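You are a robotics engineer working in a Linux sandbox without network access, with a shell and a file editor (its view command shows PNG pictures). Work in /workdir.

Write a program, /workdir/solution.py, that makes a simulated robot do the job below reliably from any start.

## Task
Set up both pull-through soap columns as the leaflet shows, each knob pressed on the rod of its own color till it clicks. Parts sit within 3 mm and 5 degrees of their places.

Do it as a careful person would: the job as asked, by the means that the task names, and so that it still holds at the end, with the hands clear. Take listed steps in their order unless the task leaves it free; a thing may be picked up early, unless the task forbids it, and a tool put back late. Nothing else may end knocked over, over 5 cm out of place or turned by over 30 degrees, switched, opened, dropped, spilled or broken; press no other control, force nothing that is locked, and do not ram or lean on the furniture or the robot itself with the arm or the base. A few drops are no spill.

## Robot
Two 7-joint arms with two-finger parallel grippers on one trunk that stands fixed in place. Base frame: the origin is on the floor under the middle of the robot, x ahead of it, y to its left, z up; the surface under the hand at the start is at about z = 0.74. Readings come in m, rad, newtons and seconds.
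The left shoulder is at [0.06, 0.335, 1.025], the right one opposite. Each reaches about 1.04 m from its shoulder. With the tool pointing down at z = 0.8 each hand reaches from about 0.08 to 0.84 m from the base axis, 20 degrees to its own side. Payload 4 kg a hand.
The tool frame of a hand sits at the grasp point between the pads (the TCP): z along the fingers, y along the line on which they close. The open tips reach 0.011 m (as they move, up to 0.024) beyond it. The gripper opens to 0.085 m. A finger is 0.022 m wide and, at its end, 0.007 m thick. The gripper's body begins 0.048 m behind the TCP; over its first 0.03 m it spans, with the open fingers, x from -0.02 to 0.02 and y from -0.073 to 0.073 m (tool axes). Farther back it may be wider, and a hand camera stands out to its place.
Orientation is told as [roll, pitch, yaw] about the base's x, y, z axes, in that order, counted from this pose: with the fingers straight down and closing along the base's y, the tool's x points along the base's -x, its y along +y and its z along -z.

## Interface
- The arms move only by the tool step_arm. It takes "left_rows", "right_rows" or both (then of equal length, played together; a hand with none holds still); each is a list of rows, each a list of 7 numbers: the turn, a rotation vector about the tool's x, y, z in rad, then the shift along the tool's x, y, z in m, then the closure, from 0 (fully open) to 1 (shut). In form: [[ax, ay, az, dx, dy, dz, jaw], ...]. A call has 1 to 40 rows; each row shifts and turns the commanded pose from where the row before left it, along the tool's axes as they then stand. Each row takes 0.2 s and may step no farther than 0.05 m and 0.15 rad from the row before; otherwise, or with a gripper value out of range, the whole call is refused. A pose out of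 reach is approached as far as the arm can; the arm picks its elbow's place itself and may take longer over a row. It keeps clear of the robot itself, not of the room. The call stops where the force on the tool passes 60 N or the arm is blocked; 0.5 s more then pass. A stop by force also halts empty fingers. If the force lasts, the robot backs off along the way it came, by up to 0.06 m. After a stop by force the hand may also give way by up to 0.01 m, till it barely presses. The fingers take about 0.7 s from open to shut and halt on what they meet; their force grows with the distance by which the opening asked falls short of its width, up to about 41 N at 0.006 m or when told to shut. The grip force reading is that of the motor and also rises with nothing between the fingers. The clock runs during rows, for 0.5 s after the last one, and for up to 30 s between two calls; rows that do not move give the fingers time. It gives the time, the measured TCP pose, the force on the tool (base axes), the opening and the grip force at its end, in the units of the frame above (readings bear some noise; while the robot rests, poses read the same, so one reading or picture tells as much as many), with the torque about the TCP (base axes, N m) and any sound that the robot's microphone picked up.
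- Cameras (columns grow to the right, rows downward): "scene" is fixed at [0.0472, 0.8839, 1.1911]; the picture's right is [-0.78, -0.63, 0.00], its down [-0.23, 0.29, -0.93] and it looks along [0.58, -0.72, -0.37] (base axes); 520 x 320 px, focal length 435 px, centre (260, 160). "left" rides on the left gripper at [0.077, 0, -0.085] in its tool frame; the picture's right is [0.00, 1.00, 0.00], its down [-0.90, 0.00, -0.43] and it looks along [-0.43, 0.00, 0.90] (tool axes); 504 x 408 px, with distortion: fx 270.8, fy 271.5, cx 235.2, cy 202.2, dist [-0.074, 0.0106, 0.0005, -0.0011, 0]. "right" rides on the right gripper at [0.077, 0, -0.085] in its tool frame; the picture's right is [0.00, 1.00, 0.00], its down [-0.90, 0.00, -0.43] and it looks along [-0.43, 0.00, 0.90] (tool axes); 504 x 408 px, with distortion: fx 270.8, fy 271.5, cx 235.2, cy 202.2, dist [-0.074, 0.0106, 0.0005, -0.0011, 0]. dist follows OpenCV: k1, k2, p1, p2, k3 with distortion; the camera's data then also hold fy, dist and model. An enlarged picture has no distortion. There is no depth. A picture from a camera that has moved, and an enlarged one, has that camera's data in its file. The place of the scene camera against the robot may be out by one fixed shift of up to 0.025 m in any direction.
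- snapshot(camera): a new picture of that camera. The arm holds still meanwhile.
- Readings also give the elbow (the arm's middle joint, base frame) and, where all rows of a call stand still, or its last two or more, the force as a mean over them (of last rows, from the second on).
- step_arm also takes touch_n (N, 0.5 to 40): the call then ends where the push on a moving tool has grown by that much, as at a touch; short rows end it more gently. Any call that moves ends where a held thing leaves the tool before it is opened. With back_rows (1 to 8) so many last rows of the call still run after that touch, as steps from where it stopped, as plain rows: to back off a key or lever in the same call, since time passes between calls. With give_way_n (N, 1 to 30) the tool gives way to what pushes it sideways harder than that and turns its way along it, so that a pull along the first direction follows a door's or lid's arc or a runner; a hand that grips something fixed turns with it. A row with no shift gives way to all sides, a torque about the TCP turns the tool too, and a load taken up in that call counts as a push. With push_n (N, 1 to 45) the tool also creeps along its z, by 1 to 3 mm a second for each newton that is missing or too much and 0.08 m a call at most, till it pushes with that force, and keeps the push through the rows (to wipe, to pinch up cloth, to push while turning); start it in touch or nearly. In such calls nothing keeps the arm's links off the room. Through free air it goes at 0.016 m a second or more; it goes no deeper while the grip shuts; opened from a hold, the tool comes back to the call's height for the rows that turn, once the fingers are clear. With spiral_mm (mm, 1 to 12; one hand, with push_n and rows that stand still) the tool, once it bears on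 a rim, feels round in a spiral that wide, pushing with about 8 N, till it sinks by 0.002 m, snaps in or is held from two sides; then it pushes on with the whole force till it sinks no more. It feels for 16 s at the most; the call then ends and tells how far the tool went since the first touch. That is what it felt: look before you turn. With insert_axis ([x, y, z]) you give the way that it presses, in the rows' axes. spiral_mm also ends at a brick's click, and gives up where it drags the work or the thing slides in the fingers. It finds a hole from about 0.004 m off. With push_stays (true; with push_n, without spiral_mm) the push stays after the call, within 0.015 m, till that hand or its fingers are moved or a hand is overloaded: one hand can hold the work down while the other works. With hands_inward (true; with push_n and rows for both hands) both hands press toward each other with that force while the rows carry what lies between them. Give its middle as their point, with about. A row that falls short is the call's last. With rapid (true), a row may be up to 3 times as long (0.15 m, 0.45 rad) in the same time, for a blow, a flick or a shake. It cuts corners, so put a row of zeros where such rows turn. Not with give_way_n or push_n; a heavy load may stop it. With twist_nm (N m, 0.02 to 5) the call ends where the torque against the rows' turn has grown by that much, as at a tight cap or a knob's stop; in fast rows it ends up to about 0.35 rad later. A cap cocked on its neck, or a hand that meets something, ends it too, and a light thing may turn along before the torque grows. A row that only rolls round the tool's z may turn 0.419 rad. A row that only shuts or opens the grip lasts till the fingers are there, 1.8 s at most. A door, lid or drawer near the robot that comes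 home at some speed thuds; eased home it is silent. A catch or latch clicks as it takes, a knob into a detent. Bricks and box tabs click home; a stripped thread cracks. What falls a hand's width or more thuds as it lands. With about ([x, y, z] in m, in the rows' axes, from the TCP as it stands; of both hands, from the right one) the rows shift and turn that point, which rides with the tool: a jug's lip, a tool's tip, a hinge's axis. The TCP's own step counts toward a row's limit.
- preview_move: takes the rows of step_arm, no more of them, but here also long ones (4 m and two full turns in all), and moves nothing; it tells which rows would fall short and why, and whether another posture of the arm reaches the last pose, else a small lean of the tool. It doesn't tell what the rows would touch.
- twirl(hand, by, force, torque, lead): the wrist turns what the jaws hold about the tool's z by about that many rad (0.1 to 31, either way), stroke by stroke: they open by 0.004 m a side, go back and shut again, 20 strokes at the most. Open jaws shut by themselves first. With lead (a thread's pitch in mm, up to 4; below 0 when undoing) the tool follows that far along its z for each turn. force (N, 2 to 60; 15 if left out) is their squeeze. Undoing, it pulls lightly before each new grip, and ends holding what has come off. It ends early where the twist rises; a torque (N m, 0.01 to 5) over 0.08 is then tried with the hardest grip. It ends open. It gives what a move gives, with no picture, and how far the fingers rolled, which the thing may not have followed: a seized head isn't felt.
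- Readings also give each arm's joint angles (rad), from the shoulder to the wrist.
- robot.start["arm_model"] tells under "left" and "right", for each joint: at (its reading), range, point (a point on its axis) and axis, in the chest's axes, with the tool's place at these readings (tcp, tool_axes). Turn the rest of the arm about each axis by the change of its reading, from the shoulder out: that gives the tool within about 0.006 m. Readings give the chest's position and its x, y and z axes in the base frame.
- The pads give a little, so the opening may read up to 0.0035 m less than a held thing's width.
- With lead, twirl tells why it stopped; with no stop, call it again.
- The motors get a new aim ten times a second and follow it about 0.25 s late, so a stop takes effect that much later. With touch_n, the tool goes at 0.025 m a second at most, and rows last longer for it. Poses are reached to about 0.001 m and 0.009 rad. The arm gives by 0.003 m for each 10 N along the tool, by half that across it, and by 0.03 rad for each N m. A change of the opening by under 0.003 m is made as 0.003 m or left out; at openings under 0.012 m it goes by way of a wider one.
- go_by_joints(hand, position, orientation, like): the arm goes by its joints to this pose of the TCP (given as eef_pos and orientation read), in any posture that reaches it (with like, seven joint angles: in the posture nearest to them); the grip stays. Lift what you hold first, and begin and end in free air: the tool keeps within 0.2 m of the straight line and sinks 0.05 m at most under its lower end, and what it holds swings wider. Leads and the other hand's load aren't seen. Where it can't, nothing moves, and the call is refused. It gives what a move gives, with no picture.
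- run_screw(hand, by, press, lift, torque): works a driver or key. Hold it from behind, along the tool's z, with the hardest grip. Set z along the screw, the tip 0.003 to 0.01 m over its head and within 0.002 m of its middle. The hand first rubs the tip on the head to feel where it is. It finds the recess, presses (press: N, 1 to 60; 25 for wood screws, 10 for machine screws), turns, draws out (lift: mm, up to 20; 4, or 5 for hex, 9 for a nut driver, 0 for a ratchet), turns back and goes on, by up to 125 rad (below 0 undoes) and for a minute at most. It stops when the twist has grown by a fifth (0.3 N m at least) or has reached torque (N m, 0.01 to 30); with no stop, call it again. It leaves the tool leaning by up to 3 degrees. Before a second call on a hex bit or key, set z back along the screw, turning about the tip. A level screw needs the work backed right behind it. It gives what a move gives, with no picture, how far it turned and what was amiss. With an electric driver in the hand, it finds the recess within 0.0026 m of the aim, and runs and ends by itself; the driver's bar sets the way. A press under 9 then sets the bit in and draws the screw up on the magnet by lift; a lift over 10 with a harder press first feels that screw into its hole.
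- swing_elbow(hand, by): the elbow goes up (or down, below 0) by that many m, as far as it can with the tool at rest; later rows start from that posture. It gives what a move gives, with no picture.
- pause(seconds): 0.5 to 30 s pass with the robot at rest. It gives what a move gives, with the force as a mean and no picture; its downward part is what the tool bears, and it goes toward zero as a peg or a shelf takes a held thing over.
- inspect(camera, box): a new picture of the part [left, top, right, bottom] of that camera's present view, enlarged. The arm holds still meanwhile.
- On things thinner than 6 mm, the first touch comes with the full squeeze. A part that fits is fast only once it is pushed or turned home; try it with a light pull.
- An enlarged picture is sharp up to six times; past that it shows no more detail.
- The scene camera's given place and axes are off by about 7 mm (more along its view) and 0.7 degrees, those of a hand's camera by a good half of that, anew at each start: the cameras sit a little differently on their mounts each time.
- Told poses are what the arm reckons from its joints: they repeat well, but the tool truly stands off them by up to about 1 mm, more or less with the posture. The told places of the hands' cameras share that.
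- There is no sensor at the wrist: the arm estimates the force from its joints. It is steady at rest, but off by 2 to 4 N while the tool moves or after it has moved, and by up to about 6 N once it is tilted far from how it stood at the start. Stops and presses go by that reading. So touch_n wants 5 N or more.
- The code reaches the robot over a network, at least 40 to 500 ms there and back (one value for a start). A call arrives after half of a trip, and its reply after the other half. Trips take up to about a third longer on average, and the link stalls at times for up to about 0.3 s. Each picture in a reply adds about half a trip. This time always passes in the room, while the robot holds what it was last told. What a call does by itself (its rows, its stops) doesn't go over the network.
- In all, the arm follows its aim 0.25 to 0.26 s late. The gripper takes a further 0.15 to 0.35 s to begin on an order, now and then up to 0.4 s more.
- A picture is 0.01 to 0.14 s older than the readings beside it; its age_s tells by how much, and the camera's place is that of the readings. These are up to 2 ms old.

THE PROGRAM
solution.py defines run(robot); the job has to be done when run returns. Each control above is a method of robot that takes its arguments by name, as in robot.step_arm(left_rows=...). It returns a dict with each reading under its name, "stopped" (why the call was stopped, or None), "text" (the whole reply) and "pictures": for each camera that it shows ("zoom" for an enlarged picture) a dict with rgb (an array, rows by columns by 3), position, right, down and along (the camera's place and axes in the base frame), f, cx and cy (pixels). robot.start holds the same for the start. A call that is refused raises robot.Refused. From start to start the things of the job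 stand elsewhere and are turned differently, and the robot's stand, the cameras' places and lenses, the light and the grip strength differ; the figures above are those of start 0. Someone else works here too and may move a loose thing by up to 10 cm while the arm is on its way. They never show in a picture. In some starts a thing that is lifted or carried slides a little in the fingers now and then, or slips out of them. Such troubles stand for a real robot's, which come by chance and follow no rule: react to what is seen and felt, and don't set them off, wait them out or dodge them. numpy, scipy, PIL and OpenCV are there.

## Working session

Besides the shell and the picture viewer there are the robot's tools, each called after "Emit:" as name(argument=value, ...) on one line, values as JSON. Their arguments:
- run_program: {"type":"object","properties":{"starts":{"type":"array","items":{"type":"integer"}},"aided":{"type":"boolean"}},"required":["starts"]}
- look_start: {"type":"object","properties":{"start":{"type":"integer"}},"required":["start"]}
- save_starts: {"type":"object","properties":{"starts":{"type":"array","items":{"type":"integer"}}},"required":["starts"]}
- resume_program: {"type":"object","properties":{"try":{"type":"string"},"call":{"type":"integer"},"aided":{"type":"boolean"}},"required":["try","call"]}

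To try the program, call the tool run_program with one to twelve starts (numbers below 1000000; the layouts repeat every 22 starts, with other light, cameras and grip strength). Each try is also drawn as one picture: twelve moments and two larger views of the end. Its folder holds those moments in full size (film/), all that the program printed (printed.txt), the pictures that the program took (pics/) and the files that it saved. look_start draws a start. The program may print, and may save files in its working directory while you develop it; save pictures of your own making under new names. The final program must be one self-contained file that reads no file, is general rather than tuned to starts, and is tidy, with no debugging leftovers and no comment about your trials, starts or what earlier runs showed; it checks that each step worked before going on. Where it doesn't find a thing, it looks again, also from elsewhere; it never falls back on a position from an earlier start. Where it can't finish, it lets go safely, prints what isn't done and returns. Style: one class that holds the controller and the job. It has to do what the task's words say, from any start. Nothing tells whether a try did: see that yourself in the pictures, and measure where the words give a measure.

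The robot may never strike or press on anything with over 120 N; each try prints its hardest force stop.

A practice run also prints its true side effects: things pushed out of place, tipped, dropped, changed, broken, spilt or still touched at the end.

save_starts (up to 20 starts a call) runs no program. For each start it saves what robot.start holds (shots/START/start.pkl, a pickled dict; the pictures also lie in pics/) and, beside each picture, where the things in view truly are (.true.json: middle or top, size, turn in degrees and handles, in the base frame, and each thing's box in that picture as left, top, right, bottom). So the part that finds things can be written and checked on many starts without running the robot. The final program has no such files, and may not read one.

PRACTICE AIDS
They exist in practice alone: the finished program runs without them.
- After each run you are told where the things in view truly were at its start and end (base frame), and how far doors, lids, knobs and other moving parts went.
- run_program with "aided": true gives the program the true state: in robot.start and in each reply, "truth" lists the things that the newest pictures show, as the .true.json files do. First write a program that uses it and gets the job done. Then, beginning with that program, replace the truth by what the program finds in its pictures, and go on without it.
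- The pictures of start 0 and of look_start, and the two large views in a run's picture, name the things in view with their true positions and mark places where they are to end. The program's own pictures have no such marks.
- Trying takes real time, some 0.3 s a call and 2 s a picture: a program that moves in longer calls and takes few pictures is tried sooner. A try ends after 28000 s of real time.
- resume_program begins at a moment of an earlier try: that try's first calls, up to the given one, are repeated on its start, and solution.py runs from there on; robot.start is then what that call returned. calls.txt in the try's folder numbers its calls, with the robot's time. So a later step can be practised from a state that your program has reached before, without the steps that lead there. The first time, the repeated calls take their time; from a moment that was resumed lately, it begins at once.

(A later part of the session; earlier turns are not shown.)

Emit:
run_program(starts=[0,2,4,6,9,13,18,21], aided=true)

```text
start 0: the program ran to its end; ended at 596 s after 341 calls; force stops 0; side effects: none; picture: runs/030_start0/film.png
truly, at the start (base frame, m): column stand middle [0.602, 0.073, 0.777], turned -87.0 degrees; double ring yoke middle [0.665, 0.438, 0.75], turned -120.0 degrees; end cup middle [0.518, 0.394, 0.756], turned 133.0 degrees; column tube middle [0.627, 0.265, 0.791], turned -70.0 degrees; pink disc rod middle [0.545, 0.316, 0.809], turned -87.0 degrees; spoked rod guide middle [0.404, 0.427, 0.753], turned -21.0 degrees; end cup middle [0.389, -0.132, 0.755], turned -19.0 degrees; column tube middle [0.662, -0.129, 0.791], turned -130.0 degrees; teal disc rod middle [0.589, -0.339, 0.809], turned -19.0 degrees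; spoked rod guide middle [0.697, -0.324, 0.753], turned 127.0 degrees; pink knob middle [0.572, -0.118, 0.755], turned 159.0 degrees; teal knob middle [0.478, -0.171, 0.757], turned -129.0 degrees; right column parts board middle [0.552, -0.236, 0.746], turned -89.0 degrees; left column parts board middle [0.543, 0.366, 0.746], turned -87.0 degrees
truly, at the end (base frame, m): column stand middle [0.602, 0.073, 0.777], turned -87.0 degrees; double ring yoke middle [0.602, 0.074, 0.81], turned -87.0 degrees; end cup middle [0.599, 0.137, 0.767], turned 148.0 degrees; column tube middle [0.599, 0.137, 0.806], turned 137.0 degrees; pink disc rod middle [0.545, 0.316, 0.809], turned -87.0 degrees; spoked rod guide middle [0.404, 0.427, 0.753], turned -21.0 degrees; end cup middle [0.606, 0.01, 0.767], turned -34.0 degrees; column tube middle [0.606, 0.009, 0.806], turned -132.0 degrees; teal disc rod middle [0.606, 0.009, 0.824], turned -15.0 degrees; spoked rod guide middle [0.697, -0.324, 0.753], turned 127.0 degrees; pink knob middle [0.572, -0.118, 0.755], turned 159.0 degrees; teal knob middle [0.478, -0.171, 0.757], turned -129.0 degrees; left column parts board middle [0.543, 0.366, 0.746], turned -87.0 degrees
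Mishap: the tube slipped out of the left hand.
Mishap: the tube slipped out of the right hand.
Both columns are set up.

start 2: the program ran to its end; ended at 514 s after 343 calls; force stops 0; side effects: none; picture: runs/030_start2/film.png
truly, at the start (base frame, m): column stand middle [0.489, 0.049, 0.777], turned 68.0 degrees; double ring yoke middle [0.551, 0.411, 0.75], turned -97.0 degrees; end cup middle [0.334, 0.282, 0.756], turned 80.0 degrees; column tube middle [0.428, 0.417, 0.791], turned 30.0 degrees; pink disc rod middle [0.404, 0.238, 0.809], turned 147.0 degrees; spoked rod guide middle [0.344, 0.417, 0.753], turned -86.0 degrees; end cup middle [0.292, -0.15, 0.755], turned 103.0 degrees; column tube middle [0.522, -0.158, 0.788], turned 69.0 degrees; teal disc rod middle [0.353, -0.27, 0.809], turned -51.0 degrees; spoked rod guide middle [0.454, -0.274, 0.753], turned -93.0 degrees; pink knob middle [0.376, -0.375, 0.757], turned 57.0 degrees; teal knob middle [0.305, -0.391, 0.755], turned -118.0 degrees; right column parts board middle [0.376, -0.273, 0.746], turned -93.0 degrees; left column parts board middle [0.409, 0.347, 0.746], turned -97.0 degrees; column mould leaflet middle [0.727, -0.063, 0.873], turned -93.0 degrees
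truly, at the end (base frame, m): column stand middle [0.489, 0.049, 0.777], turned 68.0 degrees; double ring yoke middle [0.489, 0.049, 0.81], turned -112.0 degrees; end cup middle [0.513, 0.108, 0.767], turned 50.0 degrees; column tube middle [0.513, 0.108, 0.806], turned 40.0 degrees; pink disc rod middle [0.404, 0.238, 0.809], turned 147.0 degrees; spoked rod guide middle [0.344, 0.417, 0.753], turned -86.0 degrees; end cup middle [0.465, -0.01, 0.767], turned 107.0 degrees; column tube middle [0.465, -0.011, 0.806], turned -36.0 degrees; teal disc rod middle [0.464, -0.01, 0.824], turned -51.0 degrees; spoked rod guide middle [0.454, -0.273, 0.753], turned -93.0 degrees; pink knob middle [0.376, -0.375, 0.757], turned 57.0 degrees; teal knob middle [0.301, -0.391, 0.754], turned -118.0 degrees; left column parts board middle [0.409, 0.347, 0.746], turned -97.0 degrees; right column parts board middle [0.376, -0.273, 0.746], turned -93.0 degrees; thumb nut middle [0.468, -0.818, 0.746], turned -90.0 degrees
Mishap: the tube slipped out of the left hand.
Mishap: the tube slipped out of the right hand.
Both columns are set up.

start 4: the program ran to its end; ended at 633 s after 403 calls; force stops 0; side effects: none; picture: runs/030_start4/film.png
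truly, at the start (base frame, m): column stand middle [0.546, -0.089, 0.777], turned -78.0 degrees; double ring yoke middle [0.582, 0.155, 0.75], turned 89.0 degrees; end cup middle [0.482, 0.209, 0.756], turned 65.0 degrees; column tube middle [0.437, 0.319, 0.789], turned 162.0 degrees; pink disc rod middle [0.453, 0.092, 0.809], turned -16.0 degrees; spoked rod guide middle [0.286, 0.266, 0.753], turned 85.0 degrees; end cup middle [0.393, -0.299, 0.756], turned -2.0 degrees; column tube middle [0.467, -0.384, 0.791], turned 147.0 degrees; teal disc rod middle [0.505, -0.271, 0.809], turned -128.0 degrees; spoked rod guide middle [0.32, -0.468, 0.753], turned 58.0 degrees; pink knob middle [0.493, -0.455, 0.757], turned -74.0 degrees; teal knob middle [0.419, -0.492, 0.754], turned -157.0 degrees; right column parts board middle [0.463, -0.375, 0.746], turned -93.0 degrees; left column parts board middle [0.425, 0.195, 0.746], turned -96.0 degrees
truly, at the end (base frame, m): column stand middle [0.546, -0.089, 0.777], turned -78.0 degrees; double ring yoke middle [0.547, -0.089, 0.81], turned 103.0 degrees; end cup middle [0.533, -0.027, 0.767], turned 65.0 degrees; column tube middle [0.533, -0.027, 0.806], turned 38.0 degrees; pink disc rod middle [0.453, 0.092, 0.809], turned -16.0 degrees; spoked rod guide middle [0.286, 0.266, 0.753], turned 85.0 degrees; end cup middle [0.561, -0.151, 0.767], turned -1.0 degrees; column tube middle [0.56, -0.15, 0.806], turned -21.0 degrees; teal disc rod middle [0.559, -0.15, 0.824], turned -128.0 degrees; spoked rod guide middle [0.32, -0.468, 0.753], turned 58.0 degrees; pink knob middle [0.493, -0.455, 0.757], turned -74.0 degrees; teal knob middle [0.419, -0.492, 0.754], turned -157.0 degrees; right column parts board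 middle [0.463, -0.375, 0.746], turned -93.0 degrees
Mishap: the tube slipped out of the left hand.
Mishap: the tube is no longer where it was.
Mishap: the tube slipped out of the right hand.
Both columns are set up.

start 6: the program ran to its end; ended at 463 s after 318 calls; force stops 0; side effects: none; picture: runs/030_start6/film.png
truly, at the start (base frame, m): column stand middle [0.573, 0.121, 0.777], turned 108.0 degrees; double ring yoke middle [0.633, 0.478, 0.75], turned -122.0 degrees; end cup middle [0.388, 0.301, 0.756], turned 105.0 degrees; column tube middle [0.488, 0.505, 0.791], turned 56.0 degrees; pink disc rod middle [0.506, 0.352, 0.809], turned -88.0 degrees; spoked rod guide middle [0.593, 0.324, 0.753], turned -157.0 degrees; end cup middle [0.395, -0.083, 0.756], turned -178.0 degrees; column tube middle [0.577, -0.188, 0.791], turned -32.0 degrees; teal disc rod middle [0.563, -0.075, 0.809], turned -4.0 degrees; spoked rod guide middle [0.369, -0.256, 0.752], turned 170.0 degrees; pink knob middle [0.641, -0.069, 0.757], turned -152.0 degrees; teal knob middle [0.462, -0.229, 0.757], turned 7.0 degrees; right column parts board middle [0.527, -0.16, 0.746], turned -89.0 degrees; left column parts board middle [0.504, 0.402, 0.746], turned -88.0 degrees
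truly, at the end (base frame, m): column stand middle [0.573, 0.121, 0.777], turned 108.0 degrees; double ring yoke middle [0.573, 0.12, 0.81], turned -73.0 degrees; end cup middle [0.554, 0.181, 0.767], turned 105.0 degrees; column tube middle [0.554, 0.18, 0.806], turned 57.0 degrees; pink disc rod middle [0.506, 0.352, 0.809], turned -88.0 degrees; spoked rod guide middle [0.593, 0.324, 0.753], turned -157.0 degrees; end cup middle [0.592, 0.059, 0.767], turned -178.0 degrees; column tube middle [0.591, 0.059, 0.806], turned -28.0 degrees; teal disc rod middle [0.592, 0.06, 0.824], turned -3.0 degrees; spoked rod guide middle [0.369, -0.256, 0.752], turned 170.0 degrees; pink knob middle [0.641, -0.069, 0.757], turned -152.0 degrees; teal knob middle [0.462, -0.229, 0.757], turned 7.0 degrees; left column parts board middle [0.504, 0.402, 0.746], turned -88.0 degrees; thumb nut middle [0.568, -0.718, 0.746], turned -90.0 degrees; thumb nut middle [0.642, -0.718, 0.746], turned -90.0 degrees
Mishap: the tube slipped out of the left hand.
Mishap: the tube slipped out of the right hand.
Both columns are set up.

start 9: the program ran to its end; ended at 281 s after 158 calls; force stops 0; side effects: none; picture: runs/030_start9/film.png
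truly, at the start (base frame, m): column stand middle [0.542, -0.052, 0.777], turned 11.0 degrees; double ring yoke middle [0.611, 0.363, 0.75], turned 38.0 degrees; end cup middle [0.384, 0.219, 0.756], turned 69.0 degrees; column tube middle [0.437, 0.413, 0.791], turned -26.0 degrees; pink disc rod middle [0.589, 0.242, 0.809], turned -3.0 degrees; spoked rod guide middle [0.339, 0.314, 0.753], turned 97.0 degrees; end cup middle [0.411, -0.309, 0.756], turned -167.0 degrees; column tube middle [0.631, -0.361, 0.791], turned -21.0 degrees; teal disc rod middle [0.606, -0.269, 0.809], turned 9.0 degrees; spoked rod guide middle [0.508, -0.382, 0.753], turned 41.0 degrees; pink knob middle [0.524, -0.301, 0.757], turned 20.0 degrees; teal knob middle [0.606, -0.177, 0.757], turned -97.0 degrees; right column parts board middle [0.507, -0.289, 0.746], turned -77.0 degrees; left column parts board middle [0.464, 0.312, 0.746], turned -84.0 degrees
truly, at the end (base frame, m): column stand middle [0.542, -0.052, 0.777], turned 11.0 degrees; double ring yoke middle [0.542, -0.052, 0.81], turned 11.0 degrees; end cup middle [0.604, -0.041, 0.767], turned 54.0 degrees; column tube middle [0.572, 0.102, 0.785], turned -24.0 degrees; pink disc rod middle [0.589, 0.242, 0.809], turned -3.0 degrees; spoked rod guide middle [0.339, 0.314, 0.753], turned 97.0 degrees; end cup middle [0.479, -0.065, 0.767], turned -169.0 degrees; column tube middle [0.631, -0.361, 0.791], turned -21.0 degrees; teal disc rod middle [0.606, -0.269, 0.809], turned 9.0 degrees; spoked rod guide middle [0.508, -0.382, 0.753], turned 41.0 degrees; pink knob middle [0.524, -0.301, 0.757], turned 20.0 degrees; teal knob middle [0.606, -0.177, 0.757], turned -97.0 degrees; left column parts board middle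 [0.464, 0.312, 0.746], turned -84.0 degrees; right column parts board middle [0.508, -0.289, 0.746], turned -77.0 degrees
Mishap: the tube slipped out of the left hand.
Mishap: there is no free way for the left hand.
Mishap: there is no free way for the left hand.
Mishap: there is no free way for the left hand.
Mishap: there is no free way for the left hand.
Mishap: there is no free way for the left hand.
Mishap: there is no free way for the left hand.
Mishap: there is no free way for the left hand.
Mishap: there is no free way for the left hand.
Mishap: there is no free way for the left hand.
Mishap: there is no free way for the left hand.
Mishap: there is no free way for the left hand.
Not done: tube, tube, teal rod.

start 13: the program ran to its end; ended at 1228 s after 660 calls; force stops 0; side effects: none; picture: runs/030_start13/film.png
truly, at the start (base frame, m): column stand middle [0.583, -0.012, 0.777], turned 75.0 degrees; double ring yoke middle [0.639, 0.373, 0.75], turned -168.0 degrees; end cup middle [0.421, 0.283, 0.756], turned -13.0 degrees; column tube middle [0.465, 0.42, 0.791], turned -88.0 degrees; pink disc rod middle [0.496, 0.292, 0.809], turned -83.0 degrees; spoked rod guide middle [0.384, 0.379, 0.753], turned -83.0 degrees; end cup middle [0.34, -0.259, 0.756], turned -51.0 degrees; column tube middle [0.565, -0.387, 0.791], turned 59.0 degrees; teal disc rod middle [0.605, -0.183, 0.809], turned 87.0 degrees; spoked rod guide middle [0.337, -0.348, 0.753], turned -165.0 degrees; pink knob middle [0.645, -0.381, 0.757], turned -8.0 degrees; teal knob middle [0.561, -0.279, 0.757], turned 137.0 degrees; right column parts board middle [0.494, -0.284, 0.746], turned -88.0 degrees; left column parts board middle [0.489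, 0.342, 0.746], turned -83.0 degrees
truly, at the end (base frame, m): column stand middle [0.583, -0.012, 0.777], turned 75.0 degrees; double ring yoke middle [0.583, -0.011, 0.81], turned -105.0 degrees; end cup middle [0.6, 0.051, 0.767], turned 2.0 degrees; column tube middle [0.176, 0.138, 0.071], turned -3.0 degrees; pink disc rod middle [0.496, 0.292, 0.809], turned -83.0 degrees; spoked rod guide middle [0.384, 0.379, 0.753], turned -83.0 degrees; end cup middle [0.566, -0.073, 0.767], turned -51.0 degrees; column tube middle [0.599, 0.051, 0.806], turned 59.0 degrees; teal disc rod middle [0.605, -0.183, 0.809], turned 87.0 degrees; spoked rod guide middle [0.337, -0.348, 0.753], turned -165.0 degrees; pink knob middle [0.645, -0.381, 0.757], turned -8.0 degrees; teal knob middle [0.561, -0.279, 0.757], turned 137.0 degrees; left column parts board middle [0.489, 0.342, 0.746], turned -83.0 degrees; right column parts board middle [0.494, -0.284, 0.746], turned -88.0 degrees
Mishap: the tube slipped out of the left hand.
Mishap: the tube is no longer where it was.
Mishap: the tube was not found.
Mishap: the tube was not found.
Mishap: the tube was not found.
Mishap: the tube was not found.
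Mishap: the tube is no longer where it was.
Mishap: the tube was not found.
Mishap: the tube was not found.
Mishap: the tube was not found.
Mishap: the tube was not found.
Mishap: the tube is no longer where it was.
Mishap: the tube was not found.
Mishap: the tube was not found.
Not done: tube, teal rod.

start 18: the program ran to its end; ended at 656 s after 377 calls; force stops 0; side effects: none; picture: runs/030_start18/film.png
truly, at the start (base frame, m): column stand middle [0.577, 0.059, 0.777], turned -34.0 degrees; double ring yoke middle [0.691, 0.344, 0.75], turned 133.0 degrees; end cup middle [0.379, 0.246, 0.755], turned 72.0 degrees; column tube middle [0.53, 0.429, 0.789], turned -32.0 degrees; pink disc rod middle [0.542, 0.256, 0.809], turned -92.0 degrees; spoked rod guide middle [0.381, 0.346, 0.752], turned -170.0 degrees; end cup middle [0.388, -0.179, 0.756], turned -124.0 degrees; column tube middle [0.665, -0.382, 0.791], turned 145.0 degrees; teal disc rod middle [0.616, -0.25, 0.809], turned -101.0 degrees; spoked rod guide middle [0.401, -0.307, 0.753], turned -116.0 degrees; pink knob middle [0.694, -0.236, 0.757], turned -81.0 degrees; teal knob middle [0.577, -0.374, 0.757], turned 89.0 degrees; right column parts board middle [0.541, -0.281, 0.746], turned -93.0 degrees; left column parts board middle [0.543, 0.306, 0.746], turned -92.0 degrees
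truly, at the end (base frame, m): column stand middle [0.577, 0.059, 0.777], turned -34.0 degrees; double ring yoke middle [0.577, 0.059, 0.81], turned 146.0 degrees; end cup middle [0.524, 0.094, 0.767], turned 72.0 degrees; column tube middle [0.524, 0.094, 0.806], turned -36.0 degrees; pink disc rod middle [0.542, 0.256, 0.809], turned -92.0 degrees; spoked rod guide middle [0.381, 0.346, 0.752], turned -170.0 degrees; end cup middle [0.63, 0.024, 0.767], turned -124.0 degrees; column tube middle [0.63, 0.023, 0.806], turned 145.0 degrees; teal disc rod middle [0.629, 0.023, 0.824], turned -86.0 degrees; spoked rod guide middle [0.401, -0.307, 0.753], turned -116.0 degrees; pink knob middle [0.694, -0.236, 0.757], turned -81.0 degrees; teal knob middle [0.577, -0.374, 0.757], turned 89.0 degrees; left column parts board middle [0.543, 0.306, 0.746], turned -92.0 degrees; right column parts board middle [0.541, -0.281, 0.746], turned -93.0 degrees
Mishap: the yoke slipped out of the left hand.
Mishap: the tube slipped out of the left hand.
Mishap: the right hand was stopped: the pose is out of reach.
Mishap: the right hand was stopped: the pose is out of reach.
Mishap: the right hand was stopped: the pose is out of reach.
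Both columns are set up.

start 21: the program ran to its end; ended at 517 s after 366 calls; force stops 0; side effects: none; picture: runs/030_start21/film.png
truly, at the start (base frame, m): column stand middle [0.483, -0.004, 0.777], turned 148.0 degrees; double ring yoke middle [0.584, 0.232, 0.75], turned -98.0 degrees; end cup middle [0.32, 0.219, 0.756], turned -33.0 degrees; column tube middle [0.489, 0.348, 0.791], turned -52.0 degrees; pink disc rod middle [0.405, 0.276, 0.809], turned -178.0 degrees; spoked rod guide middle [0.32, 0.339, 0.753], turned 41.0 degrees; end cup middle [0.553, -0.433, 0.756], turned 160.0 degrees; column tube middle [0.282, -0.274, 0.79], turned -44.0 degrees; teal disc rod middle [0.592, -0.266, 0.809], turned 111.0 degrees; spoked rod guide middle [0.326, -0.396, 0.753], turned 0.0 degrees; pink knob middle [0.504, -0.314, 0.757], turned -40.0 degrees; teal knob middle [0.53, -0.363, 0.757], turned 77.0 degrees; right column parts board middle [0.455, -0.337, 0.746], turned -83.0 degrees; left column parts board middle [0.463, 0.314, 0.746], turned -95.0 degrees
truly, at the end (base frame, m): column stand middle [0.483, -0.004, 0.777], turned 148.0 degrees; double ring yoke middle [0.484, -0.004, 0.81], turned -32.0 degrees; end cup middle [0.429, 0.029, 0.767], turned -21.0 degrees; column tube middle [0.429, 0.029, 0.806], turned -149.0 degrees; pink disc rod middle [0.405, 0.276, 0.809], turned -178.0 degrees; spoked rod guide middle [0.32, 0.339, 0.753], turned 41.0 degrees; end cup middle [0.538, -0.037, 0.767], turned 174.0 degrees; column tube middle [0.538, -0.037, 0.806], turned 101.0 degrees; teal disc rod middle [0.537, -0.038, 0.824], turned 111.0 degrees; spoked rod guide middle [0.326, -0.396, 0.753],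 turned 0.0 degrees; pink knob middle [0.504, -0.314, 0.757], turned -40.0 degrees; teal knob middle [0.53, -0.363, 0.757], turned 77.0 degrees; right column parts board middle [0.455, -0.337, 0.746], turned -83.0 degrees; left column parts board middle [0.463, 0.314, 0.746], turned -95.0 degrees
Mishap: the tube slipped out of the left hand.
Mishap: the tube slipped out of the left hand.
Both columns are set up.
```

```bash
cd /workdir && grep -nE "TROUBLE|FORCED|TRUTH|END|measure|plan |find |untwist" runs/030_start9/log.txt | cut -c1-220 | head -50; echo ----; grep -nE "TROUBLE|FORCED|END|untwist" runs/030_start18/log.txt | cut -c1-220 | head -30
```

```text
13:  41.5 find leaflet m0.93 [902.9, -22.1, 740.2] t0.3 h1.1 [2.3s ev3]
14:  41.5 find stand m0.77 [541.6, -49.2, 735.6] t0.2 h10.4 [2.5s ev6]
34:  95.4 find board m0.83 [463.6, 313.6, 739.5] t0.1 h95.8 [2.6s ev20]
35:  95.4 find board m0.81 [509.2, -290.6, 739.5] t0.0 h102.7 [2.7s ev23]
36:  95.4 find cup m0.88 [413.2, -310.1, 745.5] t0.3 h0.0 [0.9s ev26]
37:  95.4 find cup m0.75 [384.6, 220.3, 745.9] t0.6 h-0.0 [1.0s ev29]
38:  95.4 find yoke m0.76 [611.1, 364.2, 746.7] t0.4 h37.9 [3.7s ev32]
39:  95.4 find rod m0.75 [608.0, -270.4, 746.8] t0.1 h0.0 [1.1s ev35]
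40:  95.4 find rod m0.65 [589.3, 243.5, 747.4] t0.0 h-0.0 [1.2s ev38]
41:  95.4 find guide m0.74 [509.6, -383.0, 746.8] t0.3 h-0.0 [1.1s ev41]
42:  95.4 find guide m0.79 [339.2, 314.9, 746.9] t1.6 h-0.0 [1.1s ev44]
43:  95.4 find knob m0.85 [608.6, -178.1, 745.6] t3.5 h0.1 [1.1s ev47]
44:  95.4 find knob m0.73 [525.3, -301.7, 746.6] t3.7 h0.1 [1.1s ev50]
45:  95.4 find ring m0.71 [468.4, 263.8, 740.6] t0.0 h-0.0 [1.1s ev53]
46:  95.4 find ring m0.79 [497.8, -240.5, 738.6] t0.0 h-0.0 [1.1s ev56]
47:  95.4 find tube m0.57 [632.8, -362.0, 746.8] t0.1 h0.0 [13.1s ev72]
48:  95.4 find tube m0.56 [436.3, 414.1, 746.7] t0.1 h0.0 [11.5s ev88]
68: 133.0 plan cup right cost 0.15 lean 0 open 76 roll 2.9->3.4 seat [0.2s ev99]
70: 138.0 measure cup m0.79 [412.5, -309.8, 745.6] t0.2 h0.2 ERR [1, -1, 0] tilt 0 [0.1s ev103]
71: 138.0 plan cup right cost 0.00 lean 0 open 76 roll 2.9->3.4 seat [0.1s ev103]
72: 138.0   TRUTH end cup [0.436, -0.369, 0.756] 0
74: 141.3 measure cup m0.00 [415.0, -311.8, 765.5] t179.9 h179.9 ERR [-21, 57, 0] tilt 0 [0.5s ev113]
75: 141.3 find cup m0.74 [437.3, -370.0, 745.7] t0.1 h0.0 [0.3s ev116]
76: 141.3 plan cup right cost 0.00 lean 0 open 76 roll 2.7->3.4 seat [0.2s ev116]
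78: 145.9 measure cup m0.80 [437.2, -369.6, 745.7] t0.1 h0.1 ERR [1, -1, 0] tilt 0 [0.1s ev120]
79: 145.9 plan cup right cost 0.01 lean 0 open 76 roll 2.7->3.4 seat [0.4s ev120]
81: 149.5 measure cup m0.65 [436.9, -369.7, 745.6] t0.2 h0.1 ERR [1, -1, 0] tilt 0 [0.5s ev131]
82: 149.5 plan cup right cost 0.00 lean 0 open 76 roll 2.7->3.4 seat [0.4s ev131]
89: 163.1 measure_load cup m0.59 in tool [-0.2, 1.2, -29.2] t0.3 h0.0 ERR [1, -1, -1] tilt 0 [0.7s ev154]
94: 172.3   TRUTH end cup [0.479, -0.065, 0.767] 0
102: 181.9 plan cup left cost 0.18 lean 0 open 76 roll 0.8->1.1 seat [0.1s ev157]
104: 185.2 measure cup m0.71 [385.0, 220.2, 746.0] t0.0 h0.1 ERR [1, 1, 0] tilt 0 [0.6s ev169]
105: 185.2 plan cup left cost 0.14 lean 0 open 76 roll 0.8->1.1 seat [0.1s ev169]
107: 189.1 measure cup m0.65 [384.9, 220.0, 745.8] t0.1 h0.1 ERR [1, 1, 0] tilt 0 [0.6s ev179]
108: 189.1 plan cup left cost 0.14 lean 0 open 76 roll 0.8->1.1 seat [0.3s ev179]
115: 203.1 measure_load cup m0.61 in tool [0.3, 0.2, -28.9] t0.2 h0.0 ERR [1, 1, 0] tilt 0 [0.5s ev202]
118: 206.1 measure_load cup m0.55 in tool [0.4, 0.6, -28.7] t0.2 h0.0 ERR [1, 1, 0] tilt 0 [0.6s ev225]
123: 214.2   TRUTH end cup [0.604, -0.041, 0.767] 0
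130: 217.3 plan yoke left cost 0.09 lean 0 open 41 roll 0.6->0.9 seat [0.1s ev228]
132: 222.9 measure yoke m0.78 [611.9, 364.0, 746.3] t0.3 h37.8 ERR [1, 1, 1] tilt 0 [0.2s ev232]
133: 222.9 plan yoke left cost 0.06 lean 0 open 41 roll 0.6->0.9 seat [0.1s ev232]
135: 226.3 measure yoke m0.68 [611.6, 363.9, 746.5] t0.1 h37.8 ERR [1, 1, 1] tilt 0 [0.7s ev242]
136: 226.3 plan yoke left cost 0.06 lean 0 open 41 roll 0.6->0.9 seat [0.1s ev242]
143: 240.1 measure_load yoke m0.75 in tool [0.1, 0.9, -26.2] t1.1 h0.5 ERR [1, 2, 0] tilt 1 [0.1s ev244]
148: 247.4   TRUTH double ring yoke [0.542, -0.052, 0.81] 0
155: 250.3 plan tube left cost 0.19 lean 0 open 69 roll 0.8->1.6 seat [0.1s ev247]
157: 256.2 measure tube m0.66 [436.9, 413.9, 745.4] t0.3 h-0.0 ERR [0, 1, -1] tilt 0 [0.4s ev255]
158: 256.2 plan tube left cost 0.13 lean 0 open 69 roll 0.8->1.6 seat [0.1s ev255]
160: 259.4 measure tube m0.69 [437.1, 413.9, 745.9] t0.1 h-0.0 ERR [0, 1, 0] tilt 0 [0.5s ev262]
161: 259.4 plan tube left cost 0.14 lean 0 open 69 roll 0.8->1.6 seat [0.2s ev262]
----
132: 241.2 TROUBLE RuntimeError('the yoke slipped out of the left hand') 
203: 351.6 FORCED DROP
205: 356.6 TROUBLE RuntimeError('the tube slipped out of the left hand') 
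293: 483.1 FORCED DROP
296: 491.2 TROUBLE RuntimeError('the right hand was stopped: the pose is out of reach') 
300: 494.9 TROUBLE RuntimeError('the right hand was stopped: the pose is out of reach') 
304: 497.6 TROUBLE RuntimeError('the right hand was stopped: the pose is out of reach') 
412: 656.0 END real 929 cpu 79 rss 258
```

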